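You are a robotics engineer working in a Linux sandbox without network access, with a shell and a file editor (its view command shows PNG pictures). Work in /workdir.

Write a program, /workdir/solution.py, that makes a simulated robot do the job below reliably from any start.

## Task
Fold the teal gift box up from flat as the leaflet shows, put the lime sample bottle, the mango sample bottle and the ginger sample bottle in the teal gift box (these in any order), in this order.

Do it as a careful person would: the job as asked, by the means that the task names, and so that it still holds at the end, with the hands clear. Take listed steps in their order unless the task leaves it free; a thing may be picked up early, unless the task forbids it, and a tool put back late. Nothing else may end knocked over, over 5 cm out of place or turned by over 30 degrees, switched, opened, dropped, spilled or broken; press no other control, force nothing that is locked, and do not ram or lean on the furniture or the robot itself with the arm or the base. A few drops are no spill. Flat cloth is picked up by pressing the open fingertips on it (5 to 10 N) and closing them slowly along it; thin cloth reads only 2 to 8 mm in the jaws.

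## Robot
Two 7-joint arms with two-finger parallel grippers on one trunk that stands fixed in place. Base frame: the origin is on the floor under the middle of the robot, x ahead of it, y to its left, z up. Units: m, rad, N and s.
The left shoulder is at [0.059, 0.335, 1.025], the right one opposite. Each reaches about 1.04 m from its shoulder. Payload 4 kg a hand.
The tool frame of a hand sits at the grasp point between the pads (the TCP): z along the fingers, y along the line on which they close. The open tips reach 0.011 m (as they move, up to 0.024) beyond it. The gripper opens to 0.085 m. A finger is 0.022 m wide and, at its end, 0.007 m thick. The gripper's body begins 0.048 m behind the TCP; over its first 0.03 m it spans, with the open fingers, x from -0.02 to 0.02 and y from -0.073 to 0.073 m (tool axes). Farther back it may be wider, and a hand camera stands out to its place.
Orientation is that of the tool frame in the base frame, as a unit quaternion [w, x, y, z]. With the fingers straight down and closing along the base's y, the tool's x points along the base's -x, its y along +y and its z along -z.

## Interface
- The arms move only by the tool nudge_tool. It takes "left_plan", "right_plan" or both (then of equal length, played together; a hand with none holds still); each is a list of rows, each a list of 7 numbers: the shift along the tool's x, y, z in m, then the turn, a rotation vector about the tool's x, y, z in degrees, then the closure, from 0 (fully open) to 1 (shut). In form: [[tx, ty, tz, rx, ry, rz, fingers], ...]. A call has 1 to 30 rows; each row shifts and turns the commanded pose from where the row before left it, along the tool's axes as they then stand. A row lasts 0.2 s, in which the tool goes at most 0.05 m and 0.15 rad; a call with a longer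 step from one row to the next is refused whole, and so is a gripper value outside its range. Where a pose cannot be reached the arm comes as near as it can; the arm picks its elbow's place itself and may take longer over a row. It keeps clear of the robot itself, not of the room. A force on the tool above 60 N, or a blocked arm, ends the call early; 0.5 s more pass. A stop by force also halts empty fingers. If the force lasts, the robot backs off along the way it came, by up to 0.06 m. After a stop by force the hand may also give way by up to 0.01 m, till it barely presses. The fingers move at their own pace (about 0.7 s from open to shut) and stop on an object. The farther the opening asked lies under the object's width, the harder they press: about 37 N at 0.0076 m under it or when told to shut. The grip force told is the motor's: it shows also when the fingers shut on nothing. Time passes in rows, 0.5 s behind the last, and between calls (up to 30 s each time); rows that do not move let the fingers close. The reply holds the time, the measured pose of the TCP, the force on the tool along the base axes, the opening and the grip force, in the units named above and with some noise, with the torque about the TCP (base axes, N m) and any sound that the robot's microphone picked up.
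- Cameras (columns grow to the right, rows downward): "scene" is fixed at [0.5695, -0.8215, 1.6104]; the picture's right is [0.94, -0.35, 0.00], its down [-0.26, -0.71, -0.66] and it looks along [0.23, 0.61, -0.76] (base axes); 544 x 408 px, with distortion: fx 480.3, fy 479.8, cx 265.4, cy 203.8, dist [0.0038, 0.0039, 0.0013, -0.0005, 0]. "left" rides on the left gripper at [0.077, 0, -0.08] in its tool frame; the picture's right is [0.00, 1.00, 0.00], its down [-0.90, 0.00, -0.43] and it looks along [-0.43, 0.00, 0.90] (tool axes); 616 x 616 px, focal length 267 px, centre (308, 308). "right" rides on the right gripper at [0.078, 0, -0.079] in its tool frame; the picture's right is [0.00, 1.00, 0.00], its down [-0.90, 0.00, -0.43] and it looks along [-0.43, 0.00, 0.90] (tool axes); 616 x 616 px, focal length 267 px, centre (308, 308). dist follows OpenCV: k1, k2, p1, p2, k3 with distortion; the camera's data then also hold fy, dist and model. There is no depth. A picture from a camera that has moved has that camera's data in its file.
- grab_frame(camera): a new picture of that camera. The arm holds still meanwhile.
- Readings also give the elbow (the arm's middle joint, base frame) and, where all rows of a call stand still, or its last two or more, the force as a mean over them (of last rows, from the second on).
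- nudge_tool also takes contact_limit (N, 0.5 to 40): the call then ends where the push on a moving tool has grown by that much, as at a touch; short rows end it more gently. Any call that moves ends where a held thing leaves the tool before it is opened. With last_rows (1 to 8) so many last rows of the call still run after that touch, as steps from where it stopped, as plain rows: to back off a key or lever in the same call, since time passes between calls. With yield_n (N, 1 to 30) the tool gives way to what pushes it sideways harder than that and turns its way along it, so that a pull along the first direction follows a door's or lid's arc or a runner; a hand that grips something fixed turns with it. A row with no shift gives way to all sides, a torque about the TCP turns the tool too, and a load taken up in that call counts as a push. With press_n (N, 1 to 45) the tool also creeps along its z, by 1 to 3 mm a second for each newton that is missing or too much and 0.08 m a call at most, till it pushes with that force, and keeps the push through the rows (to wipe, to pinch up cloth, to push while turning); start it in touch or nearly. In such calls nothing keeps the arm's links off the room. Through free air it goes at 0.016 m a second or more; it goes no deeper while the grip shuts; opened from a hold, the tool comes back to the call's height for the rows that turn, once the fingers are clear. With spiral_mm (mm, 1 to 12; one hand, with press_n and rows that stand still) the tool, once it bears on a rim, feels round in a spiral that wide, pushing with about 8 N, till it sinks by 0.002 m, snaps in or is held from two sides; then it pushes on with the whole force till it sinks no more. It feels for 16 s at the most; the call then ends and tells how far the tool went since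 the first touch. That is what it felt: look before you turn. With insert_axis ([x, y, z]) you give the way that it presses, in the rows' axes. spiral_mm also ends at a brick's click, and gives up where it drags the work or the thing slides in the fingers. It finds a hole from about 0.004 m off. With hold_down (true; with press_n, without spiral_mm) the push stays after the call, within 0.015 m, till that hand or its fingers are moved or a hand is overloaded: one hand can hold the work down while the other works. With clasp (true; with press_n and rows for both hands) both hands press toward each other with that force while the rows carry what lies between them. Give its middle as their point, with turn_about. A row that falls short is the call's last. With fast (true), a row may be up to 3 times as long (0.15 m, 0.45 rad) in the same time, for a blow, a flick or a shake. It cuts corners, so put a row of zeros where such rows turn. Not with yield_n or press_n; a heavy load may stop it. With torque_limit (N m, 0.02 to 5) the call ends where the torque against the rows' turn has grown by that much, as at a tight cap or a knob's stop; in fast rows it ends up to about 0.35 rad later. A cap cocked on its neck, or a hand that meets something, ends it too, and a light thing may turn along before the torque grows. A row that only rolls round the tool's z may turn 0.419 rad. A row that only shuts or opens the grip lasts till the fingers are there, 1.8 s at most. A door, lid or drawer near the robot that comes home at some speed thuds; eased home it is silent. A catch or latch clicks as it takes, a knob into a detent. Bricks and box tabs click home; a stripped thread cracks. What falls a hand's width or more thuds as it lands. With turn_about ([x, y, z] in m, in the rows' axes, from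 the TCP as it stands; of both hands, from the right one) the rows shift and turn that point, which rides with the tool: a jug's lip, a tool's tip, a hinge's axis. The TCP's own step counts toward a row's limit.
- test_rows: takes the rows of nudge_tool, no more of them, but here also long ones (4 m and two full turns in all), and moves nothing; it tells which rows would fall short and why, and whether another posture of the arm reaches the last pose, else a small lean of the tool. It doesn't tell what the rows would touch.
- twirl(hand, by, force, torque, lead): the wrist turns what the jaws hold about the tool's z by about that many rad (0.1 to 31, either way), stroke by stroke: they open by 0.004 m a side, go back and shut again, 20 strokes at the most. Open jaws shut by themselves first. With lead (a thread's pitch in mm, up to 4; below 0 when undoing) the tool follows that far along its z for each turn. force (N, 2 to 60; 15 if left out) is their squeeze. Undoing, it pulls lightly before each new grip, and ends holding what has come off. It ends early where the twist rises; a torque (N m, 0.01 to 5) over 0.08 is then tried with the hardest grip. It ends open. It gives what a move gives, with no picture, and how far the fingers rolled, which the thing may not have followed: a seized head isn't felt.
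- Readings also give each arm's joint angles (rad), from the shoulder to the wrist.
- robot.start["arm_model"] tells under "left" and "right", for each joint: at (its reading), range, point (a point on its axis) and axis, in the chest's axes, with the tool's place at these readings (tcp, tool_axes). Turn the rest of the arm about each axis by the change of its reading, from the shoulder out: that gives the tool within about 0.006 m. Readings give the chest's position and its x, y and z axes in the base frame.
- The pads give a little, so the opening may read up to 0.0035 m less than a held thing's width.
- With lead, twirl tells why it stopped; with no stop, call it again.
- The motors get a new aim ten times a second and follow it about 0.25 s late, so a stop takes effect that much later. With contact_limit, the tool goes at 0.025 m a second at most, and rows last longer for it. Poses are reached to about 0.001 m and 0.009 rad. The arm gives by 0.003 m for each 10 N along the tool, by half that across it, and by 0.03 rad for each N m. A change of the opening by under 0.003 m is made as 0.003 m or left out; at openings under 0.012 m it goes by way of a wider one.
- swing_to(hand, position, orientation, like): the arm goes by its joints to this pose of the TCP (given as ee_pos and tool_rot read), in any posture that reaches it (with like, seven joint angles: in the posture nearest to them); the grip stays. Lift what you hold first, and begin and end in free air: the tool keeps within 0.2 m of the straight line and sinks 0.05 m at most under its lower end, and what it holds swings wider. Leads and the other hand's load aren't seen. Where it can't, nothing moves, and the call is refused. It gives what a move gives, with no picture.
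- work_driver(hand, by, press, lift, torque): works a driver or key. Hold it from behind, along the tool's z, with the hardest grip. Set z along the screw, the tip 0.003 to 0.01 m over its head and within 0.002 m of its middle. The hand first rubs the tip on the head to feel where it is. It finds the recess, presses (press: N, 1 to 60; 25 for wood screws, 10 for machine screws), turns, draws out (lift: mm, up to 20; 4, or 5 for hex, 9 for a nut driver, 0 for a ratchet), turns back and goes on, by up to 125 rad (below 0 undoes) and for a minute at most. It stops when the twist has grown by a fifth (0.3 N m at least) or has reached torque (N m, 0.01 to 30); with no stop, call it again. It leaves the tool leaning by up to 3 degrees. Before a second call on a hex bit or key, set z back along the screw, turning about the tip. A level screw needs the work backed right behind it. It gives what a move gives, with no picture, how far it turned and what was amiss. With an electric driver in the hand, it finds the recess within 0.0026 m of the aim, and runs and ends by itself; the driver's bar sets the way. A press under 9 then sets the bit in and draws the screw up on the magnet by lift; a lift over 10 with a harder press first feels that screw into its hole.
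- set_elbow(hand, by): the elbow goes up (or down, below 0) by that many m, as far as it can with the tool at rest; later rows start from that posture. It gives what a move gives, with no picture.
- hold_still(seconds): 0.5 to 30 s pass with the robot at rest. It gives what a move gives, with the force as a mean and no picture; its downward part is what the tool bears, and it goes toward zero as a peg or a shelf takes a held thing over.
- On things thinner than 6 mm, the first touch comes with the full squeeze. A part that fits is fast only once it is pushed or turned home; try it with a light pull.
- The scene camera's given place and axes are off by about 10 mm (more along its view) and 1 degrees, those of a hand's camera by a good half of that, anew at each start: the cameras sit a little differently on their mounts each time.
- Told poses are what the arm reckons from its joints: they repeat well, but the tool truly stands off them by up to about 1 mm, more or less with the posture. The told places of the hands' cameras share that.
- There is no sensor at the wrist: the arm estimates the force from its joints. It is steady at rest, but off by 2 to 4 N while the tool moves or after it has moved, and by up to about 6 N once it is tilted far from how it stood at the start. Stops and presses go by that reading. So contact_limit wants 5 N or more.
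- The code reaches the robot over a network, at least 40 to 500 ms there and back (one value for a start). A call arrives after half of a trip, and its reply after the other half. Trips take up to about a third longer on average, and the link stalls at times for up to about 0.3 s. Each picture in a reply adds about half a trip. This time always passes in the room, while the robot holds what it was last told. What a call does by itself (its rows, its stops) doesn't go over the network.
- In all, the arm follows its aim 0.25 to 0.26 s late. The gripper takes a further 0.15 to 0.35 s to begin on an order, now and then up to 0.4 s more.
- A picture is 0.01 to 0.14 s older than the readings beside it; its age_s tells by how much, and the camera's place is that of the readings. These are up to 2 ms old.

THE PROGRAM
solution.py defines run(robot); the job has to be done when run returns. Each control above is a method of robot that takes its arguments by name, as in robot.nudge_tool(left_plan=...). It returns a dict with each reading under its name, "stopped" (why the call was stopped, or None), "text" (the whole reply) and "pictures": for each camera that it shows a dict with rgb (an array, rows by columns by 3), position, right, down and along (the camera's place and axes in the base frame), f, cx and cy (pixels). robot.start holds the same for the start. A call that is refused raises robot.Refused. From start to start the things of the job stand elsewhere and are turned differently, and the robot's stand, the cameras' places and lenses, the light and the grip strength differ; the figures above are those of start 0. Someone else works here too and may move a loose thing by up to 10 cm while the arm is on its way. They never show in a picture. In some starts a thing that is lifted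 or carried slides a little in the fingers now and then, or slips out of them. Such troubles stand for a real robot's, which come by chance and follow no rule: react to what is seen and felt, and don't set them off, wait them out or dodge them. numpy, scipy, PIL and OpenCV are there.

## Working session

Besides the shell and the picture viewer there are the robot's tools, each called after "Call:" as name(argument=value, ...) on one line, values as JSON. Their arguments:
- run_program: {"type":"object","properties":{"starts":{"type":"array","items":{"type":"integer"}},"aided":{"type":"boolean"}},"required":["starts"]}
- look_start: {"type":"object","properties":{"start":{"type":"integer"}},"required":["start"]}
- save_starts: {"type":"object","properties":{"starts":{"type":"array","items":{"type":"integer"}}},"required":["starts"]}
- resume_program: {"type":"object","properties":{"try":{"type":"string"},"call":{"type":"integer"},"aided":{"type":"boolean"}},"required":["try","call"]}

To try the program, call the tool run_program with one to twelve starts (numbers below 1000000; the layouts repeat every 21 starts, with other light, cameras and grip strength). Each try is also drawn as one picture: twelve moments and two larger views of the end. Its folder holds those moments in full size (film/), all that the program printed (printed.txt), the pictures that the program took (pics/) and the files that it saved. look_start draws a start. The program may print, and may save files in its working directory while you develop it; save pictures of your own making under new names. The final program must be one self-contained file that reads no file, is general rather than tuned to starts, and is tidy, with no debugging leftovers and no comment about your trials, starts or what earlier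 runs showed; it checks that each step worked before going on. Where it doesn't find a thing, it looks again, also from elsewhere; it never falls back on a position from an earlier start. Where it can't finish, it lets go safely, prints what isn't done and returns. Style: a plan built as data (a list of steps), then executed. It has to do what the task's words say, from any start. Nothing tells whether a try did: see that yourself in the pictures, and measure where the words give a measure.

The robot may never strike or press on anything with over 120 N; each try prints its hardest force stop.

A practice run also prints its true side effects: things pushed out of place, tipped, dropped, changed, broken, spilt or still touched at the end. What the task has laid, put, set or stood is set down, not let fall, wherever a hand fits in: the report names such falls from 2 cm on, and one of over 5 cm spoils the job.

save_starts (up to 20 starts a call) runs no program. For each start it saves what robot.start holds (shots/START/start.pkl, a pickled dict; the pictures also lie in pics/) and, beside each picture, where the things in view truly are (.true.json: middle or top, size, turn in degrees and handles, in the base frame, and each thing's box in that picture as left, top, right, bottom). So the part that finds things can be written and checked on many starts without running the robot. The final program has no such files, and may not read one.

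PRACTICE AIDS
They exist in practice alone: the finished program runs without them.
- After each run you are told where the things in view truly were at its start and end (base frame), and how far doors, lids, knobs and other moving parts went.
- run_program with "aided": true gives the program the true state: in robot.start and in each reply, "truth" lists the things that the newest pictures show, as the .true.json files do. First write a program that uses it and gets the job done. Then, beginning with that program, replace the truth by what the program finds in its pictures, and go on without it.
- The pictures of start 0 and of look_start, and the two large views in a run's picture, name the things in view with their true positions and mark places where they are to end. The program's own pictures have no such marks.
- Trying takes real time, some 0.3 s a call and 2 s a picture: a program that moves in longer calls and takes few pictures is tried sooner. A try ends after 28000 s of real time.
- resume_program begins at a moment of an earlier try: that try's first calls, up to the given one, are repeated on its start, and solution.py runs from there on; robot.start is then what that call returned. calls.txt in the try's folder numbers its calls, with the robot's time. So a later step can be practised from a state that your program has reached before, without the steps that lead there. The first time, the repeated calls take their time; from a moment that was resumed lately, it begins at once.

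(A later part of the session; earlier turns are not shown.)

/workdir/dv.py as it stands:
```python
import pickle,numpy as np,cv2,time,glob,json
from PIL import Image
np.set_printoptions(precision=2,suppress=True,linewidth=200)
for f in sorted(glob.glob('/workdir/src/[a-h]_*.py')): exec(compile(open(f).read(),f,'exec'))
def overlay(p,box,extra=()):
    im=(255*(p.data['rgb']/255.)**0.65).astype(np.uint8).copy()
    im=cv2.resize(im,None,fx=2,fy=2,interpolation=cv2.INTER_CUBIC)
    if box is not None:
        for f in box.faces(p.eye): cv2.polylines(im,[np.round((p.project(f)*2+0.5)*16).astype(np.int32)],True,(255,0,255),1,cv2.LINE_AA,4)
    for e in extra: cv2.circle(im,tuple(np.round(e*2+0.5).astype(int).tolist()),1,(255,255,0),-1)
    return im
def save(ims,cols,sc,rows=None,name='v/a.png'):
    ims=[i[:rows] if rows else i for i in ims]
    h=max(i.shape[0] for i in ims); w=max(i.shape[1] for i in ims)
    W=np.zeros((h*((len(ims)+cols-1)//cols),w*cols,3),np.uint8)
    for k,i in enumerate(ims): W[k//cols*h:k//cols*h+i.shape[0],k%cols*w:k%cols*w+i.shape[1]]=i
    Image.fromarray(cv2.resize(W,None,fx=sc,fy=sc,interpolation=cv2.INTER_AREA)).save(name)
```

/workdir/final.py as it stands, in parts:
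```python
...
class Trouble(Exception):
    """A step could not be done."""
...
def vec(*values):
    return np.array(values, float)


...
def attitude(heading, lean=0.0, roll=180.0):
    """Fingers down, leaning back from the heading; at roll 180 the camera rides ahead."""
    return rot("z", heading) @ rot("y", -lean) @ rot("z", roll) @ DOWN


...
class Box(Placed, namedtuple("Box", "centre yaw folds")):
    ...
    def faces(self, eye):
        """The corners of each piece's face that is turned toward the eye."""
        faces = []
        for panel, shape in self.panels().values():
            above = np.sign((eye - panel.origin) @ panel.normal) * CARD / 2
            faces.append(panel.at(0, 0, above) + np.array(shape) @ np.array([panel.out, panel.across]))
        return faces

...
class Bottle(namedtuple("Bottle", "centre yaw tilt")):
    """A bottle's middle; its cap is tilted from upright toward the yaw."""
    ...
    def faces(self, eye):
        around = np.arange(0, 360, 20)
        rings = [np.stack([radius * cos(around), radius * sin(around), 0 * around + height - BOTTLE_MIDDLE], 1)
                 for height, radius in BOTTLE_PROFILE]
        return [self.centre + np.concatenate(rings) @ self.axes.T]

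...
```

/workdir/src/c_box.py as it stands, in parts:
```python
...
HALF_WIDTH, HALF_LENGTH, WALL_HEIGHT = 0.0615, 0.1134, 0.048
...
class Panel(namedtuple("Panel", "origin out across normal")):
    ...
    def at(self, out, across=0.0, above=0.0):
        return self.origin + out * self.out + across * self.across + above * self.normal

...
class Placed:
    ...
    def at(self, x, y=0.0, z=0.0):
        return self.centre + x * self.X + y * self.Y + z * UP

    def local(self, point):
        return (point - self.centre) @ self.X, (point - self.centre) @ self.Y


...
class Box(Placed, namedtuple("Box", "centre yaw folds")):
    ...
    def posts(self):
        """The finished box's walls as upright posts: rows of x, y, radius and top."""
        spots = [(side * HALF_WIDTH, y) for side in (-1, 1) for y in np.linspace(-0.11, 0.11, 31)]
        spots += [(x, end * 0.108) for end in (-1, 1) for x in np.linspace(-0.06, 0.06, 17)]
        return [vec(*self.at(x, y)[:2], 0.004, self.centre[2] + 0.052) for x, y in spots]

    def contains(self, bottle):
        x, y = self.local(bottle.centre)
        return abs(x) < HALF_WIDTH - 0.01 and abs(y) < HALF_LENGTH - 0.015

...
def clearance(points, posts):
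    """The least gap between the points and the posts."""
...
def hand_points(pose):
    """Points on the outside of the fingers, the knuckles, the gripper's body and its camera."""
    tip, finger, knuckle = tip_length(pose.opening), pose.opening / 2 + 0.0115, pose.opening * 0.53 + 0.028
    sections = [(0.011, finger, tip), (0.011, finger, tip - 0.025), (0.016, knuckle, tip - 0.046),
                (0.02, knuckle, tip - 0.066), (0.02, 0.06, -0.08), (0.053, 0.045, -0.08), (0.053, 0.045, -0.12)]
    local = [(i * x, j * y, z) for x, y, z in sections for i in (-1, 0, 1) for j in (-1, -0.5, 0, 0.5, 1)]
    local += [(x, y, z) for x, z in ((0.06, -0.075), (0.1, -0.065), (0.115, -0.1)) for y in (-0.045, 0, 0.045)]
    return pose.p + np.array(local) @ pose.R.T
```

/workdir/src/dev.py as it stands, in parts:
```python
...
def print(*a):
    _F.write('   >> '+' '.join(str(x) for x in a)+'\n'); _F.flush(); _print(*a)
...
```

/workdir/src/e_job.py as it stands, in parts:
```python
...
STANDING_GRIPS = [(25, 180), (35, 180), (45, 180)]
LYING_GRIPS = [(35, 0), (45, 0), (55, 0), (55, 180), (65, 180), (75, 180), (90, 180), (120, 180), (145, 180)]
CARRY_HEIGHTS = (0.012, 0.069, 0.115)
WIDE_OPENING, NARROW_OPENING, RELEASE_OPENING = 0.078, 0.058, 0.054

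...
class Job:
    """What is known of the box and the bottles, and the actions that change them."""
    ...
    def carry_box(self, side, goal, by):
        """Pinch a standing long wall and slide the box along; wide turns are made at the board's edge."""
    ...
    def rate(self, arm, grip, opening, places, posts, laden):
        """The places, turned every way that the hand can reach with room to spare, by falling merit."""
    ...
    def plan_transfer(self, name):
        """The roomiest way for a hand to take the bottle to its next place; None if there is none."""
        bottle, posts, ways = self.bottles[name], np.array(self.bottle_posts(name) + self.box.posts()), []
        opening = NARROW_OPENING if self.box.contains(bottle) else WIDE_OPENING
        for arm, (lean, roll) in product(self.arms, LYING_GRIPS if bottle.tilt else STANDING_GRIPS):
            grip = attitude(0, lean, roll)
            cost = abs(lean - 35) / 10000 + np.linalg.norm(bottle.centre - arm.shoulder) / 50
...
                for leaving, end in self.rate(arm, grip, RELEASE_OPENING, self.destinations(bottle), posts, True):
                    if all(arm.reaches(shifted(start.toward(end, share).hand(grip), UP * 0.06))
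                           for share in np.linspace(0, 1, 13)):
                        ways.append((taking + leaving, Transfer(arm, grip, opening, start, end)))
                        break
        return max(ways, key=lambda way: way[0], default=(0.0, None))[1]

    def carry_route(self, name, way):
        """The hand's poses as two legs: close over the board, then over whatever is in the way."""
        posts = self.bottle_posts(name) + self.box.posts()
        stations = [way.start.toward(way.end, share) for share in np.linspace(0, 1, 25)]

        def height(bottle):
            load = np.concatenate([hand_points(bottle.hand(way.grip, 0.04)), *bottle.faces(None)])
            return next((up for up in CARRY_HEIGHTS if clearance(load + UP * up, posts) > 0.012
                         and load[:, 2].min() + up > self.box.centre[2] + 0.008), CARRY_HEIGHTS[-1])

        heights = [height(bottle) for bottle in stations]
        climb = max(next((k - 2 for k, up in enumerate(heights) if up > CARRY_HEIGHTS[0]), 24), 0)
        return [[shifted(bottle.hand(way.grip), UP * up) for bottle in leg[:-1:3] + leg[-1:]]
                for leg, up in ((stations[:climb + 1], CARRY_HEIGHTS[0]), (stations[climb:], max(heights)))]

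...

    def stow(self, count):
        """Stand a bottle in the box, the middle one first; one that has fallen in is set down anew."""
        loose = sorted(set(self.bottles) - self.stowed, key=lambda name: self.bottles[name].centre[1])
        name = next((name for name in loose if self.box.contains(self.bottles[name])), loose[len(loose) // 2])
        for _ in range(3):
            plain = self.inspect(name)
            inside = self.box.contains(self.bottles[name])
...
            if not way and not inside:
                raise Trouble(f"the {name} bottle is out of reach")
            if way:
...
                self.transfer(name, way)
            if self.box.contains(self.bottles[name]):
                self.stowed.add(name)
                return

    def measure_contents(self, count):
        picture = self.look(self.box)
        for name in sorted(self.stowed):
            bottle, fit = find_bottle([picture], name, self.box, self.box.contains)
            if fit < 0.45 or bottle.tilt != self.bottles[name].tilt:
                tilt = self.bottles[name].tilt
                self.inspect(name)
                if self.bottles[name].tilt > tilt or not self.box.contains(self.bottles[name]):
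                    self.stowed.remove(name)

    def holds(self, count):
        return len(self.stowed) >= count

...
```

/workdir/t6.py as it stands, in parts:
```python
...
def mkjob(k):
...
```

```bash
cd /workdir && python3 - <<'E'
def sub(f,a,b,c=1):
    s=open(f).read(); assert s.count(a)>=1,(f,a); open(f,'w').write(s.replace(a,b,c))
J='src/e_job.py'; C='src/c_box.py'
sub(C,"for i in (-1, 0, 1) for j in (-1, -0.5, 0, 0.5, 1)]","for i in (-1, 0, 1) for j in np.linspace(-1, 1, 13)]")
sub(C,'''        spots = [(side * HALF_WIDTH, y) for side in (-1, 1) for y in np.linspace(-0.11, 0.11, 31)]
        spots += [(x, end * 0.108) for end in (-1, 1) for x in np.linspace(-0.06, 0.06, 17)]
        return [vec(*self.at(x, y)[:2], 0.004, self.centre[2] + 0.052) for x, y in spots]
''','''        spots = [(side * HALF_WIDTH, y, 0.004) for side in (-1, 1) for y in np.linspace(-0.11, 0.11, 31)]
        spots += [(x, end * 0.11, 0.007) for end in (-1, 1) for x in np.linspace(-0.057, 0.057, 15)]
        return [vec(*self.at(x, y)[:2], radius, self.centre[2] + 0.052) for x, y, radius in spots]
''')
sub(J,'''        opening = NARROW_OPENING if self.box.contains(bottle) else WIDE_OPENING
        for arm, (lean, roll) in product(self.arms, LYING_GRIPS if bottle.tilt else STANDING_GRIPS):
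            grip = attitude(0, lean, roll)
            cost = abs(lean - 35) / 10000 + np.linalg.norm(bottle.centre - arm.shoulder) / 50
            for taking, start in self.rate(arm, grip, opening, [(bottle, cost)], posts, False)[:1]:
                for leaving, end in''','''        for arm, (lean, roll) in product(self.arms, LYING_GRIPS if bottle.tilt else STANDING_GRIPS):
            grip = attitude(0, lean, roll)
            cost = abs(lean - 35) / 10000 + np.linalg.norm(bottle.centre - arm.shoulder) / 50
            takings = [(*rating, opening) for opening in TAKING_OPENINGS
                       for rating in self.rate(arm, grip, opening, [(bottle, cost)], posts, False)]
            if takings:
                taking, start, opening = max(takings, key=lambda rating: rating[0])
                for leaving, end in''')
sub(J,"WIDE_OPENING, NARROW_OPENING, RELEASE_OPENING = 0.078, 0.058, 0.054","TAKING_OPENINGS, RELEASE_OPENING = (0.078, 0.058), 0.054")
sub(J,'''        heights = [height(bottle) for bottle in stations]
''','''        least = CARRY_HEIGHTS[1] if self.box.contains(way.start) else CARRY_HEIGHTS[0]
        heights = [max(height(bottle), least) for bottle in stations]
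''')
sub(J,'''    def stow(self, count):''','''    def make_room(self):
        """Slide the box, with what is in it, away from the bottles that are still outside."""
        inside = [name for name, bottle in self.bottles.items() if self.box.contains(bottle)]
        posts = [post for name in set(self.bottles) - set(inside) for post in self.bottles[name].posts()]
        walls = np.array([vec(*post[:2], self.box.centre[2]) for post in self.box.posts()])
        shifts = [x * self.bench.X + y * self.bench.Y for x in (-0.025, 0, 0.04) for y in (-0.05, 0, 0.05)]
        shifts = [shift for shift in shifts if 0.075 < self.bench.local(self.box.centre + shift)[0] < 0.2]
        shift = max(shifts, key=lambda shift: min(clearance(walls + shift, posts), 0.06) - np.linalg.norm(shift) / 20)
        self.carry_box(-np.sign(self.box.X @ self.bench.X), self.box.centre + shift, 0.0)
        self.box = self.box._replace(centre=self.box.centre + shift)
        for name in inside:
            self.bottles[name] = self.bottles[name]._replace(centre=self.bottles[name].centre + shift)

    def stow(self, count):''')
sub(J,'''            if not way and not inside:
                raise Trouble(f"the {name} bottle is out of reach")
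''','''            if plain and not way and not inside:
                self.make_room()
                return
''')
sub(J,'''                    self.stowed.remove(name)
''','''                    self.stowed.remove(name)
            else:
                self.bottles[name] = bottle
''')
E
sed -n '/def stow/,/def holds/p' src/e_job.py; cat t6.py; grep -E "^==" runs/036_start19/log.txt runs/036_start18/log.txt| tail -14 | cut -c1-80; sed -n '412,416p' runs/036_start18/log.txt | cut -c1-80
```

```text
    def stow(self, count):
        """Stand a bottle in the box, the middle one first; one that has fallen in is set down anew."""
        loose = sorted(set(self.bottles) - self.stowed, key=lambda name: self.bottles[name].centre[1])
        name = next((name for name in loose if self.box.contains(self.bottles[name])), loose[len(loose) // 2])
        for _ in range(3):
            plain = self.inspect(name)
            inside = self.box.contains(self.bottles[name])
            way = self.plan_transfer(name) if plain and not (inside and self.retakes[name] >= 2) else None
            if plain and not way and not inside:
                self.make_room()
                return
            if way:
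                self.retakes[name] += inside
                self.transfer(name, way)
            if self.box.contains(self.bottles[name]):
                self.stowed.add(name)
                return

    def measure_contents(self, count):
        picture = self.look(self.box)
        for name in sorted(self.stowed):
            bottle, fit = find_bottle([picture], name, self.box, self.box.contains)
            if fit < 0.45 or bottle.tilt != self.bottles[name].tilt:
                tilt = self.bottles[name].tilt
                self.inspect(name)
                if self.bottles[name].tilt > tilt or not self.box.contains(self.bottles[name]):
                    self.stowed.remove(name)
            else:
                self.bottles[name] = bottle

    def holds(self, count):
exec(open('dv.py').read())
import sys
T=pickle.load(open('truth.pkl','rb'))
class Rb: pass
def mkjob(k):
    r=Rb(); r.start=pickle.load(open(f'shots/{k}/start.pkl','rb')); j=Job(r); t=T[k]
    c=np.array(t['teal gift box']['centre']); c[2]=0.7215
    j.box=Box(c,t['teal gift box']['yaw']+90,{}); j.bench=Bench(vec(0.55,c[1],c[2]),0.0)
    j.bottles={n:Bottle(np.array(t[n+' sample bottle']['centre'])-UP*0.0025,0.,0.) for n in BOTTLE_COLOURS}
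    b0=j.bench; j.bench=j.roomiest_bench()
    j.gap=min(clearance(j.bench.at(x, y)[None], j.bottle_posts()) - radius for x, y, radius in SWEPT_DISCS); j.shift=j.bench.centre[1]-b0.centre[1]
    j.box=Box(j.bench.at(RESTING),0.0,{})
    return j
if __name__=='__main__' and len(sys.argv)==1:
  for k in range(20):
    j=mkjob(k); out=[]; t0=time.time()
    for i in range(3):
        L=sorted(set(j.bottles)-j.stowed,key=lambda n:j.bottles[n].centre[1]); name=L[len(L)//2]
        w=j.plan_transfer(name)
        if not w: out.append(name+' NONE'); j.stowed.add(name); continue
        lo,hi=j.carry_route(name,w); posts=j.bottle_posts(name)+j.box.posts()
        g=[clearance(hand_points(b.hand(w.grip,o)),posts)*1e3 for b,o in ((w.start,w.opening),(w.end,RELEASE_OPENING))]
        out.append(f"{name[0]}{w.arm.hand[0].upper()} l{np.degrees(np.arccos(-w.grip[2,2])):.0f} y{w.start.yaw:.0f}>{w.end.yaw:.0f} {np.round(np.array(j.box.local(w.end.centre))*1e3).astype(int)} g{min(g[0],99):.0f},{g[1]:.0f} lo{len(lo)} h{(hi[0].centre[2]-w.start.centre[2])*1e3:.0f}")
        j.bottles[name]=w.end; j.stowed.add(name)
    print(k,f'gap{j.gap*1e3:.0f} sh{j.shift*1e3:.0f}',' | '.join(out),f'{time.time()-t0:.0f}s')

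if len(sys.argv)>1:
  rng=np.random.default_rng(1); j=mkjob(0); bad=0
  for i in range(30):
    inside=i%3==0
    c=j.box.at(rng.uniform(-.02,.02),rng.uniform(-.05,.05),0.02) if inside else j.bench.at(rng.uniform(.03,.33),rng.uniform(.17,.42)*rng.choice([-1,1]),0.02)
    j.bottles={'lime':Bottle(c,rng.uniform(-180,180),90.)}; t0=time.time()
    w=j.plan_transfer('lime'); b=j.bottles['lime']
    if not w: print(inside,np.round(c*1e3),round(b.yaw),'NONE'); continue
    lo,hi=j.carry_route('lime',w); posts=j.box.posts()
    g=[clearance(hand_points(b.hand(w.grip,o)),posts)*1e3 for b,o in ((w.start,w.opening),(w.end,RELEASE_OPENING))]
    print(int(inside),np.round(c[:2]*1e3),f"{w.arm.hand[0].upper()} l{np.degrees(np.arccos(-w.grip[2,2])):.0f} r{int(w.grip[1,1]<0)*180} y{b.yaw:.0f}:{w.start.yaw:.0f}>{w.end.yaw:.0f} t{w.end.tilt:.0f} {np.round(np.array(j.box.local(w.end.centre))*1e3).astype(int)} g{min(g[0],99):.0f},{g[1]:.0f} lo{len(lo)} h{(hi[0].centre[2]-w.start.centre[2])*1e3:.0f} {time.time()-t0:.1f}s")
runs/036_start19/log.txt:== 252 set the box back on the board
runs/036_start19/log.txt:== 262 put the first bottle in the box
runs/036_start19/log.txt:== 298 put the second bottle in the box
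runs/036_start19/log.txt:== 357 put the third bottle in the box
runs/036_start18/log.txt:== 0 find the blank, the board's edge and the bottles
runs/036_start18/log.txt:== 30 fold up the first long wall
runs/036_start18/log.txt:== 67 fold up the second long wall
runs/036_start18/log.txt:== 93 fold in the first two ears
runs/036_start18/log.txt:== 121 fold in the other two ears
runs/036_start18/log.txt:== 149 roll the first end over its ears and lock it
runs/036_start18/log.txt:== 198 roll the second end over its ears and lock it
runs/036_start18/log.txt:== 255 set the box back on the board
runs/036_start18/log.txt:== 265 put the first bottle in the box
runs/036_start18/log.txt:== 319 put the second bottle in the box
   .. DROP mango 20 28 25
   >> put the second bottle in the box: test drop
[333] 851 let_go:1170 nu L(672,-18,849) F(-1,1,0) w65.9  | 
[334] 853 let_go:1171 nu L(672,-18,979) F(-0,1,0) w65.9  | 
[335] 858 look:729 sw L(441,316,995) F(0,0,-1) w65.9 q(0.1 0.2 0.0 1.8 -0.0 1.1 
```

```bash
cd /workdir && sed -i 's/if plain and not way and not inside:/if not way and not inside:/' src/e_job.py && sed -i 's/(hi\[0\].centre\[2\]-w.start.centre\[2\])/(hi[0].p[2]-w.start.hand(w.grip).p[2])/' t6.py && python3 t6.py | cut -c1-200 && cat > t10.py <<'E'
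exec(open('t6.py').read().split("if __name__")[0])
rng=np.random.default_rng(2); res=[]
Job.carry_box=lambda *a:None
for i in range(40):
    j=mkjob(int(rng.integers(20))); tilt=90. if i%4 else 0.
    while 1:
        b=Bottle(j.box.at(rng.uniform(-.1,.14),rng.uniform(-.19,.19),0.02 if tilt else 0.044),rng.uniform(-180,180),tilt)
        pts=b.faces(None)[0]; x,y=j.box.local(b.centre)
        if (abs(x)>0.06 or abs(y)>0.11) and 0<min(np.linalg.norm(p[:2]-q[:2])-p[2]-q[2] for p in b.posts() for q in j.box.posts())<0.02: break
    j.bottles={'lime':b,'mango':Bottle(j.box.at(0.027,0,0.047),0.,0.)}; n=0
    while not (w:=j.plan_transfer('lime')) and n<3: j.make_room(); n+=1
    res.append(f"({x*1e3:.0f},{y*1e3:.0f},t{tilt:.0f}):{n}{'' if w else ' FAIL'}")
print(' '.join(res))
E
python3 t10.py
```

```text
0 gap63 sh0 lL l35 y-13>1 [27  0] g53,14 lo5 h70 | mL l35 y-8>2 [-20  53] g99,11 lo6 h71 | gR l35 y-8>1 [-20 -53] g91,11 lo5 h70 5s
1 gap51 sh0 mL l35 y-14>-7 [27  0] g41,11 lo4 h70 | lL l35 y-4>-6 [-20  53] g99,10 lo6 h71 | gR l35 y4>4 [-20 -53] g39,10 lo4 h70 4s
2 gap28 sh65 lL l35 y-20>-1 [27  0] g57,14 lo6 h71 | mL l35 y-3>0 [-20  53] g99,12 lo6 h71 | gR l35 y15>2 [-20 -53] g35,11 lo4 h70 3s
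3 gap60 sh0 mL l35 y-8>-1 [27  0] g53,14 lo5 h70 | lL l35 y-5>0 [-20  53] g99,12 lo6 h71 | gR l35 y18>2 [-20 -53] g57,11 lo3 h116 4s
4 gap59 sh0 lL l35 y-17>1 [27  0] g57,14 lo5 h70 | mL l35 y-7>2 [-20  53] g99,11 lo6 h71 | gR l35 y-6>1 [-20 -53] g99,11 lo5 h70 5s
5 gap36 sh20 lR l35 y15>3 [27  0] g49,13 lo6 h71 | mR l35 y24>-2 [-20  53] g49,11 lo4 h70 | gR l35 y-11>-1 [-20 -53] g84,11 lo5 h70 4s
6 gap57 sh0 mL l35 y-10>-2 [27  0] g50,13 lo4 h70 | lL l35 y0>-1 [-20  53] g99,12 lo6 h71 | gR l35 y-1>0 [-20 -53] g99,12 lo5 h70 4s
7 gap60 sh0 mL l35 y-20>-6 [27  0] g42,11 lo5 h70 | lL l35 y-11>-4 [-20  53] g99,10 lo6 h71 | gR l35 y6>-4 [-20 -53] g51,11 lo5 h70 5s
8 gap32 sh-95 lL l35 y-18>-1 [27  0] g99,14 lo5 h70 | mL l35 y-10>-0 [-20  53] g99,12 lo6 h71 | gR l35 y16>-3 [-20 -53] g35,11 lo2 h115 5s
9 gap68 sh0 mL l35 y-6>-6 [27  0] g36,11 lo5 h70 | lL l35 y-4>-4 [-20  53] g99,10 lo6 h71 | gR l35 y-3>-4 [-20 -53] g89,11 lo5 h70 3s
10 gap37 sh0 mL l35 y-12>-5 [27  0] g77,12 lo6 h71 | lL l35 y-14>-4 [-20  53] g99,11 lo5 h70 | gR l35 y2>-3 [-20 -53] g52,11 lo4 h70 4s
11 gap38 sh-10 mL l35 y-19>-3 [27  0] g55,13 lo6 h71 | lL l35 y-13>-2 [-20  53] g89,11 lo5 h70 | gR l35 y4>-0 [-20 -53] g76,12 lo5 h70 4s
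12 gap41 sh0 lL l35 y-22>-5 [27  0] g21,12 lo6 h71 | mL l35 y-14>-3 [-20  53] g99,11 lo5 h70 | gR l35 y-1>-3 [-20 -53] g73,11 lo5 h70 3s
13 gap40 sh0 lL l35 y-17>-6 [27  0] g48,11 lo4 h70 | mL l35 y-6>-5 [-20  53] g99,10 lo6 h71 | gR l35 y6>5 [-20 -53] g44,10 lo4 h70 5s
14 gap38 sh5 mR l35 y34>5 [27  0] g25,11 lo4 h70 | lL l35 y-10>3 [-20  53] g99,11 lo6 h71 | gR l35 y-6>2 [-20 -53] g68,11 lo4 h70 5s
15 gap77 sh0 mL l35 y-13>-2 [27  0] g45,13 lo4 h70 | lL l35 y-3>-1 [-20  53] g99,12 lo6 h71 | gR l35 y-8>0 [-20 -53] g99,12 lo6 h71 4s
16 gap54 sh0 lL l35 y-13>-6 [27  0] g41,11 lo6 h71 | mL l35 y-6>-4 [-20  53] g99,10 lo6 h71 | gR l35 y10>-4 [-20 -53] g47,11 lo5 h70 3s
17 gap82 sh0 mL l35 y31>-3 [27  0] g20,13 lo4 h70 | lL l35 y-3>-1 [-20  53] g99,12 lo6 h71 | gR l35 y4>0 [-20 -53] g81,12 lo5 h70 4s
18 gap50 sh0 lL l35 y-17>1 [27  0] g43,14 lo5 h70 | mL l35 y-11>2 [-20  53] g99,11 lo6 h71 | gR l35 y-4>1 [-20 -53] g63,11 lo4 h70 4s
19 gap78 sh0 mL l35 y-14>-6 [27  0] g34,11 lo4 h70 | lL l35 y-4>-4 [-20  53] g99,10 lo6 h71 | gR l35 y-4>-4 [-20 -53] g99,11 lo5 h70 4s
(-87,-86,t0):0 (112,68,t90):0 (107,-23,t90):1 (-48,-152,t90):0 (10,151,t0):0 (22,177,t90):0 (33,-174,t90):0 (123,108,t90):0 (-98,124,t0):0 (-24,-171,t90):0 (98,18,t90):1 (96,-145,t90):0 (-84,125,t0):0 (-97,110,t90):1 (-97,149,t90):0 (-64,-173,t90):0 (98,-16,t0):0 (-28,-169,t90):0 (74,-150,t90):0 (114,-66,t90):0 (-74,141,t0):0 (62,-141,t90):0 (80,145,t90):1 (-10,186,t90):0 (-97,-116,t0):0 (120,-38,t90):0 (-53,-170,t90):0 (58,145,t90):1 (-2,-144,t0):0 (104,-124,t90):0 (-91,-29,t90):1 (121,-35,t90):0 (-20,146,t0):0 (124,46,t90):0 (-89,79,t90):1 (115,105,t90):0 (95,51,t0):0 (-51,166,t90):0 (-86,-110,t90):1 (127,6,t90):1
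```

```bash
cd /workdir && cat > r.py <<'E'
_run2=run
def run(robot):
    global RESUME
    RESUME=('036_start19',357) if robot.start['time_s']<845 else ('036_start18',319)
    _run2(robot)
def HOOK(job):
    name,arm=('ginger',job.right) if '19' in RESUME[0] else ('mango',job.left)
    job.bottles[name]=job.bottles[name]._replace(centre=vec(*arm.aim.p[:2],0.765))
    job.measure_contents(0)
E
./mk r.py
```

```text
1378 solution.py
```

Call:
resume_program(try="036_start19", call=371, aided=true)

```text
start 19: the program ran to its end; ended at 893 s after 31 calls; force stops 0; side effects: gift ginger was dropped, not set down; ginger sample bottle was let fall 5 cm into its place; picture: runs/037_start19/film.png
truly, at the start (base frame, m): teal gift box middle [0.675, -0.115, 0.723], turned -90.0 degrees; lime sample bottle middle [0.689, 0.287, 0.768], turned -93.0 degrees; teal gift box inside top [0.679, -0.115, 0.725], turned -90.0 degrees; mango sample bottle middle [0.751, 0.166, 0.768], turned -32.0 degrees; ginger sample bottle middle [0.879, -0.385, 0.768], turned 101.0 degrees; teal gift box left front ear middle [0.591, 0.022, 0.723], turned to 0.0 degrees (shut 90.0, open 0.0); teal gift box left inner wall middle [0.675, 0.076, 0.723], turned to 0.0 degrees (shut 90.0, open 0.0); teal gift box left wall top middle [0.675, 0.05, 0.723], turned to 0.0 degrees (shut 90.0, open 0.0); teal gift box left outer wall middle [0.675, 0.022, 0.723], turned to 0.0 degrees (shut 90.0, open 0.0); teal gift box right front ear middle [0.591, -0.252, 0.723], turned to 0.0 degrees (shut 90.0, open 0.0); teal gift box front wall middle [0.589, -0.115, 0.723], turned to 0.0 degrees (shut 90.0, open 0.0); teal gift box left back ear middle [0.759, 0.022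, 0.723], turned to 0.0 degrees (shut 90.0, open 0.0); teal gift box right outer wall middle [0.675, -0.253, 0.723], turned to 0.0 degrees (shut 90.0, open 0.0); teal gift box right wall top middle [0.675, -0.28, 0.723], turned to 0.0 degrees (shut 90.0, open 0.0); teal gift box right inner wall middle [0.675, -0.307, 0.723], turned to 0.0 degrees (shut 90.0, open 0.0); teal gift box right back ear middle [0.759, -0.252, 0.723], turned to 0.0 degrees (shut 90.0, open 0.0)
truly, at the end (base frame, m): teal gift box middle [0.658, -0.129, 0.723], turned -92.0 degrees; lime sample bottle middle [0.634, -0.075, 0.771], turned 41.0 degrees; teal gift box inside top [0.662, -0.129, 0.725], turned -92.0 degrees; mango sample bottle middle [0.687, -0.13, 0.771], turned -98.0 degrees; ginger sample bottle middle [0.633, -0.181, 0.771], turned 12.0 degrees; teal gift box right front ear middle [0.619, -0.238, 0.746], turned to 89.5 degrees (shut 90.0, open 0.0); teal gift box right wall top middle [0.654, -0.239, 0.771], turned to 92.3 degrees (shut 90.0, open 0.0); teal gift box right outer wall middle [0.654, -0.243, 0.748], turned to 89.4 degrees (shut 90.0, open 0.0); teal gift box right inner wall middle [0.654, -0.235, 0.748], turned to 86.9 degrees (shut 90.0, open 0.0); teal gift box front wall middle [0.597, -0.127, 0.748], turned to 89.7 degrees (shut 90.0, open 0.0); teal gift box right back ear middle [0.689, -0.241, 0.746], turned to 89.5 degrees (shut 90.0, open 0.0); teal gift box back wall middle [0.72, -0.132, 0.748], turned to 89.6 degrees (shut 90.0, open 0.0); teal gift box left front ear middle [0.628, -0.018, 0.746], turned to 89.5 degrees (shut 90.0, open 0.0); teal gift box left wall top middle [0.663, -0.019, 0.771], turned to 92.2 degrees (shut 90.0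, open 0.0); teal gift box left inner wall middle [0.663, -0.023, 0.748], turned to 87.0 degrees (shut 90.0, open 0.0); teal gift box left outer wall middle [0.663, -0.016, 0.748], turned to 89.4 degrees (shut 90.0, open 0.0)
truly, parts that move: teal gift box left front ear turns from 90 (shut) to 0 (open) degrees: 0 at the start, -75.6 to 172 on the way, 89.5 at the end; teal gift box left inner wall turns from 90 (shut) to 0 (open) degrees: 0 at the start, 0 to 109.1 on the way, 87 at the end; teal gift box left wall top turns from 90 (shut) to 0 (open) degrees: 0 at the start, 0 to 95.8 on the way, 92.2 at the end; teal gift box left outer wall turns from 90 (shut) to 0 (open) degrees: 0 at the start, 0 to 90.6 on the way, 89.4 at the end; teal gift box right front ear turns from 90 (shut) to 0 (open) degrees: 0 at the start, -75.6 to 166 on the way, 89.5 at the end; teal gift box front wall turns from 90 (shut) to 0 (open) degrees: 0 at the start, 0 to 160.4 on the way, 89.7 at the end; teal gift box left back ear turns from 90 (shut) to 0 (open) degrees: 0 at the start, -75.5 to 166.6 on the way, 89.5 at the end; teal gift box right outer wall turns from 90 (shut) to 0 (open) degrees: 0 at the start, 0 to 90.7 on the way, 89.4 at the end
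The box is folded and holds the three bottles.
```

Call:
resume_program(try="036_start18", call=334, aided=true)

```text
start 18: the program ran to its end; ended at 1129 s after 97 calls; force stops 0; side effects: none; picture: runs/038_start18/film.png
truly, at the start (base frame, m): teal gift box middle [0.675, -0.165, 0.723], turned -90.0 degrees; lime sample bottle middle [0.676, 0.15, 0.768], turned -176.0 degrees; teal gift box inside top [0.679, -0.165, 0.725], turned -90.0 degrees; mango sample bottle middle [0.764, 0.203, 0.768], turned -167.0 degrees; ginger sample bottle middle [0.821, -0.384, 0.768], turned -38.0 degrees; teal gift box front wall middle [0.589, -0.165, 0.723], turned to 0.0 degrees (shut 90.0, open 0.0); teal gift box right front ear middle [0.591, -0.302, 0.723], turned to 0.0 degrees (shut 90.0, open 0.0); teal gift box right outer wall middle [0.675, -0.303, 0.723], turned to 0.0 degrees (shut 90.0, open 0.0); teal gift box right wall top middle [0.675, -0.33, 0.723], turned to 0.0 degrees (shut 90.0, open 0.0); teal gift box right inner wall middle [0.675, -0.357, 0.723], turned to 0.0 degrees (shut 90.0, open 0.0); teal gift box left front ear middle [0.591, -0.028, 0.723], turned to 0.0 degrees (shut 90.0, open 0.0); bamboo board middle [0.73, -0.165, 0.722], turned -90.0 degrees; teal gift box left inner wall middle [0.675, 0.026, 0.723], turned to 0.0 degrees (shut 90.0, open 0.0); teal gift box left outer wall middle [0.675, -0.028, 0.723], turned to 0.0 degrees (shut 90.0, open 0.0); teal gift box back wall middle [0.761, -0.165, 0.723], turned to 0.0 degrees (shut 90.0, open 0.0); teal gift box left wall top middle [0.675, 0.0, 0.723], turned to 0.0 degrees (shut 90.0, open 0.0)
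truly, at the end (base frame, m): teal gift box middle [0.637, -0.214, 0.723], turned -90.0 degrees; lime sample bottle middle [0.662, -0.213, 0.771], turned 174.0 degrees; teal gift box inside top [0.641, -0.214, 0.725], turned -90.0 degrees; mango sample bottle middle [0.615, -0.161, 0.771], turned 164.0 degrees; ginger sample bottle middle [0.615, -0.266, 0.771], turned -41.0 degrees; teal gift box right wall top middle [0.637, -0.324, 0.771], turned to 92.8 degrees (shut 90.0, open 0.0); teal gift box front wall middle [0.575, -0.214, 0.748], turned to 89.4 degrees (shut 90.0, open 0.0); teal gift box right inner wall middle [0.637, -0.32, 0.748], turned to 86.3 degrees (shut 90.0, open 0.0); teal gift box right outer wall middle [0.637, -0.328, 0.748], turned to 89.4 degrees (shut 90.0, open 0.0); teal gift box left wall top middle [0.636, -0.104, 0.771], turned to 92.3 degrees (shut 90.0, open 0.0); teal gift box back wall middle [0.698, -0.214, 0.748], turned to 89.8 degrees (shut 90.0, open 0.0); teal gift box left inner wall middle [0.636, -0.108, 0.748], turned to 86.9 degrees (shut 90.0, open 0.0); teal gift box left outer wall middle [0.636, -0.1, 0.748], turned to 89.4 degrees (shut 90.0, open 0.0); bamboo board middle [0.732, -0.165, 0.722], turned -90.0 degrees
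truly, parts that move: teal gift box front wall turns from 90 (shut) to 0 (open) degrees: 0 at the start, 0 to 160.4 on the way, 89.4 at the end; teal gift box right front ear turns from 90 (shut) to 0 (open) degrees: 0 at the start, -75.8 to 167.7 on the way, 89.5 at the end; teal gift box right outer wall turns from 90 (shut) to 0 (open) degrees: 0 at the start, 0 to 90.6 on the way, 89.4 at the end; teal gift box right wall top turns from 90 (shut) to 0 (open) degrees: 0 at the start, 0 to 97.6 on the way, 92.8 at the end; teal gift box right inner wall turns from 90 (shut) to 0 (open) degrees: 0 at the start, 0 to 108.9 on the way, 86.3 at the end; teal gift box left front ear turns from 90 (shut) to 0 (open) degrees: 0 at the start, -75.8 to 170.1 on the way, 89.5 at the end; teal gift box left inner wall turns from 90 (shut) to 0 (open) degrees: 0 at the start, 0 to 107.7 on the way, 86.9 at the end; teal gift box left outer wall turns from 90 (shut) to 0 (open) degrees: 0 at the start, 0 to 90.6 on the way, 89.4 at the end
put the third bottle in the box: the ginger bottle did not reach its place (it found no footing)
The box is folded and holds the three bottles.
```

```bash
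cd /workdir && sed -n "/third bottle/,\$p" runs/038_start18/log.txt | grep -vE "spot_bottles.* sw|look.* sw|pic (left|right) (spot_bottles|look):[0-9]+ \| $" | sed -E 's/ q\([^)]*\)//; s/ w-=.*//' | cut -c1-200 | head -42; grep -E "carry_box|way" runs/038_start18/log.txt | cut -c1-140
```

```text
== 382 put the third bottle in the box
   .. ginger [ 825. -383.  767.] 0.0 0.89
   .. way ginger right lean 35 yaws -4 -3 tilt 0.0 to [-20. -53.] 1.0 s
[387] 1052 take_bottle:1102 sw R(820,-382,905) F(2,-1,1) w54.4  | 
[388] 1053 take_bottle:1103 nu R(820,-383,855) F(3,-1,2) w78.3  | 
[389] pic right take_bottle:1104 | 
   .. ginger [ 821. -382.  767.] 0.0 0.67
[390] 1058 take_bottle:1106 nu R(820,-383,775) F(2,-1,3) w78.3  | 
[391] 1060 take_bottle:1107 nu R(820,-383,775) F(1,-0,2) w39.3  | 
[392] 1065 transfer:1121 nu R(611,-266,847) F(4,-3,-3) w39.3  | g(614,-267,840,t0)
[393] 1067 set_down:1114 nu R(612,-266,836) F(-1,-1,-2) w39.3 row 5 : touch | g(614,-267,829,t0)
[394] 1070 transfer:1125 nu R(742,-339,845) F(4,-1,-2) w39.3  | g(744,-339,838,t0)
   >> put the third bottle in the box: the ginger bottle did not reach its place (it found no footing)
[395] 1076 let_go:1186 nu R(742,-338,775) F(2,-2,2) w39.3 row 26 : touch | g(745,-339,768,t0)
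[396] 1077 let_go:1189 nu R(741,-339,775) F(2,-2,1) w55.6  | g(744,-339,768,t0)
[397] 1079 let_go:1190 nu R(741,-338,905) F(3,-2,0) w55.6  | 
   .. box [ 636.2 -213.2  723.4] 0.5 fit 0.984
   .. lime [ 664. -212.  767.] 0.0 0.95
   .. mango [ 614. -159.  767.] 0.0 0.93
   .. ginger [ 746. -339.  767.] 0.0 0.87
   .. way ginger right lean 35 yaws 0 -3 tilt 0.0 to [-20. -53.] 1.0 s
[404] 1100 take_bottle:1102 sw R(741,-338,905) F(3,-1,0) w55.6  | 
[405] 1102 take_bottle:1103 nu R(741,-338,855) F(2,0,0) w78.3  | 
[406] pic right take_bottle:1104 | 
   .. ginger [ 743. -338.  767.] 0.0 0.71
[407] 1107 take_bottle:1106 nu R(741,-338,775) F(1,-0,1) w78.3  | 
[408] 1108 take_bottle:1107 nu R(741,-338,775) F(1,0,1) w39.7  | 
[409] 1112 transfer:1121 nu R(612,-266,848) F(4,-2,-0) w39.7  | g(615,-267,841,t0)
[410] 1116 set_down:1114 nu R(611,-267,786) F(1,-0,-0) w39.7  | g(615,-267,779,t0)
[411] 1118 set_down:1114 nu R(612,-266,778) F(1,-0,2) w39.7 row 10 : touch | g(615,-267,771,t0)
[412] 1120 transfer:1130 nu R(612,-266,778) F(2,-1,1) w54.8  | g(615,-266,771,t0)
[413] 1122 transfer:1131 nu R(612,-266,888) F(3,-2,-1) w54.8  | 
   .. box [ 636.4 -213.5  723.4] 0.5 fit 0.984
   .. ginger [ 614. -269.  767.] 0.0 0.91
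   .. lime [ 664. -212.  767.] 0.0 0.96
   .. mango [ 614. -159.  767.] 0.0 0.93
   >> The box is folded and holds the three bottles.
[416] 1129 stand_clear:1194 sw R(438,-316,996) F(4,-1,1) w54.8  | 
[327] 877 carry_box:839 sw R(600,-164,868) F(2,-1,2) w54.4 q(0.3 0.8 -0.0 1.3 0.0 1.1 1.3)  | 
[328] 879 carry_box:840 nu R(600,-164,816) F(2,-2,3) w40.3  | 
[329] pic right carry_box:841 | 
[330] 882 carry_box:842 nu R(600,-164,766) F(4,-3,3) w40.3  | 
[331] 884 carry_box:843 nu R(600,-164,766) F(5,-2,2) w2.7  | (661,-164,723,y0,t0) l(687,-164,771,t0)
[332] 886 carry_box:851 nu R(576,-214,768) F(2,-1,-0) w2.7  | (636,-214,725,y0,t1) F=89 l(663,-213,772,t1)
[333] 888 carry_box:852 nu R(575,-214,768) F(2,-2,0) w39.9  | (637,-214,723,y0,t0) l(662,-213,771,t0)
[334] 889 carry_box:853 nu R(575,-214,868) F(2,-1,0) w39.9  | 
   .. way mango right lean 120 yaws 349 120 tilt 90.0 to [ 10. 220.] 0.3 s
   .. way mango left lean 35 yaws 120 1 tilt 90.0 to [ 10. 220.] 2.1 s
   .. way mango right lean 35 yaws 30 -3 tilt 0.0 to [-20.  53.] 1.5 s
   .. way ginger right lean 35 yaws -4 -3 tilt 0.0 to [-20. -53.] 1.0 s
   .. way ginger right lean 35 yaws 0 -3 tilt 0.0 to [-20. -53.] 1.0 s
```

```bash
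cd /workdir && ls && wc -l src/*.py && cat mk && ./mk final && wc -l solution.py
```

```text
__pycache__
dv.py
fake.py
final.py
kin.py
lg
lib.py
mk
mont.py
pics
r.py
runs
shots
sm
solution.py
src
start0
steps.py
t1.py
t10.py
t2.py
t3.py
t4.py
t5.py
t6.py
t7.py
t8.py
t9.py
truth.pkl
tt.py
v
vis.py
   81 src/a_base.py
  136 src/b_arm.py
  161 src/c_box.py
  257 src/d_vision.py
  113 src/dev.py
  559 src/e_job.py
   62 src/f_plan.py
   14 src/x_collect.py
 1383 total
#!/bin/bash
cd /workdir; cat src/[a-f]_*.py > final.py; if [ "$1" = final ]; then cp final.py solution.py; else cat final.py src/dev.py "$@" > solution.py; fi; python3 -m py_compile solution.py && wc -l solution.py
1256 solution.py
1256 solution.py
```

```bash
cd /workdir && cat src/a_base.py src/b_arm.py
```

```text
"""Fold the teal gift box up from its flat blank and stand the three sample bottles in it.

The right hand shifts, turns and holds the box; the left hand folds whatever hangs over the
board's front edge. Lengths are in metres and angles in degrees. In the box's own frame X runs
across it, away from the robot, and Y along it, toward the end that is being worked on.
"""
from collections import namedtuple
from itertools import product

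import cv2
import numpy as np
from scipy.optimize import least_squares
from scipy.spatial.transform import Rotation

UP = np.array([0.0, 0.0, 1.0])
DOWN = np.diag([-1.0, 1.0, -1.0])

FULL_OPENING = 0.085
PAD_HALF_WIDTH = 0.011
PAD_THICKNESS = 0.007
WRIST_BEHIND_TCP = 0.31
CAMERA_IN_TOOL = np.array([0.077, 0.0, -0.08])

Pose = namedtuple("Pose", "p R opening")


class Trouble(Exception):
    """A step could not be done."""


# ---------------------------------------------------------------- geometry

def vec(*values):
    return np.array(values, float)


def rot(axis, angle):
    return Rotation.from_euler(axis, angle, degrees=True).as_matrix()


def cos(angle):
    return np.cos(np.radians(angle))


def sin(angle):
    return np.sin(np.radians(angle))


def wrap(angle, period=360):
    return (angle + period / 2) % period - period / 2


def bearing(v):
    return np.degrees(np.arctan2(v[1], v[0]))


def attitude(heading, lean=0.0, roll=180.0):
    """Fingers down, leaning back from the heading; at roll 180 the camera rides ahead."""
    return rot("z", heading) @ rot("y", -lean) @ rot("z", roll) @ DOWN


def tip_length(opening):
    """How far the fingertips reach beyond the TCP."""
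    return np.sqrt(0.0575 ** 2 - (opening / 2 - 0.0055) ** 2) - 0.033


def tips_at(point, R, opening=0.0, x=0.0, y=0.0):
    """The pose that puts the spot (x, y) of the fingertips' plane on the point."""
    return Pose(point - R @ vec(x, y, tip_length(opening)), R, opening)


def tips_against(point, normal, R, opening=0.0):
    """The pose in which the shut tips, or the open +y tip, rest on a face over the point."""
    y = opening / 2 + PAD_THICKNESS / 2 if opening else 0.0
    half = PAD_THICKNESS / 2 if opening else PAD_THICKNESS
    depth = abs(R[:, 0] @ normal) * PAD_HALF_WIDTH + abs(R[:, 1] @ normal) * half
    return tips_at(point + normal * depth, R, opening, y=y)


def shifted(pose, by, opening=None):
    return Pose(pose.p + by, pose.R, pose.opening if opening is None else opening)


# ---------------------------------------------------------------- arms

class Arm:
    """One arm, moved by absolute poses."""

    def __init__(self, robot, hand):
        self.robot, self.hand, self.reply = robot, hand, robot.start
        self.side = 1 if hand == "left" else -1
        chest = vec(*robot.start["chest position"])
        self.shoulder = chest + robot.start["arm_model"][hand]["point"][1]
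        self.aim = self.measured()
        self.mount = np.zeros(6)
        self.clicks = 0

    def measured(self):
        w, x, y, z = self.reply[self.hand + "_tool_rot"]
        return Pose(vec(*self.reply[self.hand + "_ee_pos"]),
                    Rotation.from_quat([x, y, z, w]).as_matrix(), self.opening())

    def opening(self):
        return self.reply[self.hand + "_gripper_width"]

    def holds_bottle(self):
        return self.aim.opening == 0 and 0.02 < self.opening() < 0.045

    def force(self):
        return vec(*self.reply[self.hand + "_force"])

    def take(self, reply):
        self.reply = reply
        self.clicks += sum(line.count("click") for line in reply["text"].splitlines() if "heard" in line)

    def resync(self):
        """Take the measured pose as the commanded one."""
        self.aim = self.measured()._replace(opening=self.aim.opening)

    def wrist(self, pose):
        return pose.p - pose.R[:, 2] * WRIST_BEHIND_TCP - self.shoulder

    def posture(self, pose):
        """Joint angles, roughly, that reach the pose with the elbow up and the wrist unflipped."""
        wrist = self.wrist(pose)
        upper, fore, span = 0.421, 0.314, np.linalg.norm(wrist)
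        elbow = np.arccos(np.clip((span ** 2 - upper ** 2 - fore ** 2) / (2 * upper * fore), -1, 1))
        pitch = np.arccos(wrist[2] / span) - np.arctan2(fore * np.sin(elbow), upper + fore * np.cos(elbow))
        local = rot("z", -bearing(wrist)) @ pose.R
        bend = np.arctan2(local[0, 2], local[2, 2]) % (2 * np.pi) - pitch - elbow
        roll = np.arctan2(local[1, 0], -local[1, 1])
        return [-self.side * np.radians(bearing(wrist)), pitch, 0.0, elbow, 0.0, bend, -self.side * roll]

    def reaches(self, pose):
        return 0.29 < np.linalg.norm(self.wrist(pose)) < 0.715 and abs(self.posture(pose)[6]) < 2.7

    def swing(self, pose):
        """Go through free air to the pose, in a known posture."""
        x, y, z, w = Rotation.from_matrix(pose.R).as_quat().tolist()
        self.take(self.robot.swing_to(hand=self.hand, position=pose.p.tolist(), orientation=[w, x, y, z],
                                      like=[float(q) for q in self.posture(pose)]))
        self.aim = pose._replace(opening=self.aim.opening)
        if self.reply["stopped"]:
            self.resync()
            raise Trouble(f"the {self.hand} arm was stopped: {self.reply['stopped']}")

    def path(self, poses, step):
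        path, last = [], self.aim
        for pose in poses:
            turn = Rotation.from_matrix(last.R.T @ pose.R).as_rotvec()
            count = max(1, int(np.ceil(max(np.linalg.norm(pose.p - last.p) / step, np.linalg.norm(turn) / 0.13))))
            for k in np.arange(1, count + 1) / count:
                path.append(Pose(last.p + (pose.p - last.p) * k,
                                 last.R @ Rotation.from_rotvec(turn * k).as_matrix(), pose.opening))
            last = pose
        return path

    def attempt(self, *poses, step=0.04, **options):
        """Go straight from pose to pose; returns why the move was stopped, or None."""
        path = self.path(poses, step)
        for first in range(0, len(path), 30):
            rows = []
            for pose in path[first:first + 30]:
                turn = Rotation.from_matrix(self.aim.R.T @ pose.R).as_rotvec(degrees=True)
                closure = np.clip(1 - pose.opening / FULL_OPENING, 0, 1)
                rows.append([float(v) for v in (*self.aim.R.T @ (pose.p - self.aim.p), *turn, closure)])
                self.aim = pose
            self.take(self.robot.nudge_tool(**{self.hand + "_plan": rows}, **options))
            stopped = self.reply["stopped"] or ("out of reach" if "out of reach" in self.reply["text"] else None)
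            if stopped:
                self.resync()
                return stopped
        return None

    def move(self, *poses, **options):
        stopped = self.attempt(*poses, **options)
        if stopped:
            raise Trouble(f"the {self.hand} arm was stopped: {stopped}")

    def trace(self, *poses, step=0.04, **options):
        """A move that goes on when card merely slides out from between the fingers."""
        path = self.path(poses, step)
        while path:
            stopped = self.attempt(*path, **options)
            if not stopped:
                return
            if "left the tool" not in stopped:
                raise Trouble(f"the {self.hand} arm was stopped: {stopped}")
            path = path[1 + int(np.argmin([np.linalg.norm(pose.p - self.aim.p) for pose in path])):]

    def grip(self, opening):
        self.attempt(self.aim._replace(opening=opening))

    def rise(self, by):
        """Go straight up; this also ends a press."""
        self.resync()
        self.trace(shifted(self.aim, UP * 0.015), shifted(self.aim, UP * by), step=0.025)
        self.resync()

    def park(self):
        pose = Pose(self.shoulder + vec(0.38, -0.02 * self.side, -0.03), attitude(0), self.aim.opening)
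        if np.linalg.norm(pose.p - self.aim.p) > 0.01:
            self.swing(pose)

    def view(self, target, distance, lean=0, roll=180, heading=None):
        """A picture of the target, clear of the fingers; leans further where the reach needs it."""
        toward = bearing(target - self.shoulder)
        for R in [attitude(toward if heading is None else heading, lean, roll)] + [
                attitude(toward, lean + more, roll) for more in (10, 20, 30, 40)]:
            pose = Pose(target - R @ (distance * vec(-sin(7), 0, cos(7)) + CAMERA_IN_TOOL), R, self.aim.opening)
            if self.reaches(pose):
                self.swing(pose)
                return self.picture()
        raise Trouble(f"the {self.hand} arm cannot get a view of its work")

    def picture(self):
        return Picture(self.robot.grab_frame(camera=self.hand)["pictures"][self.hand], self.mount)
```

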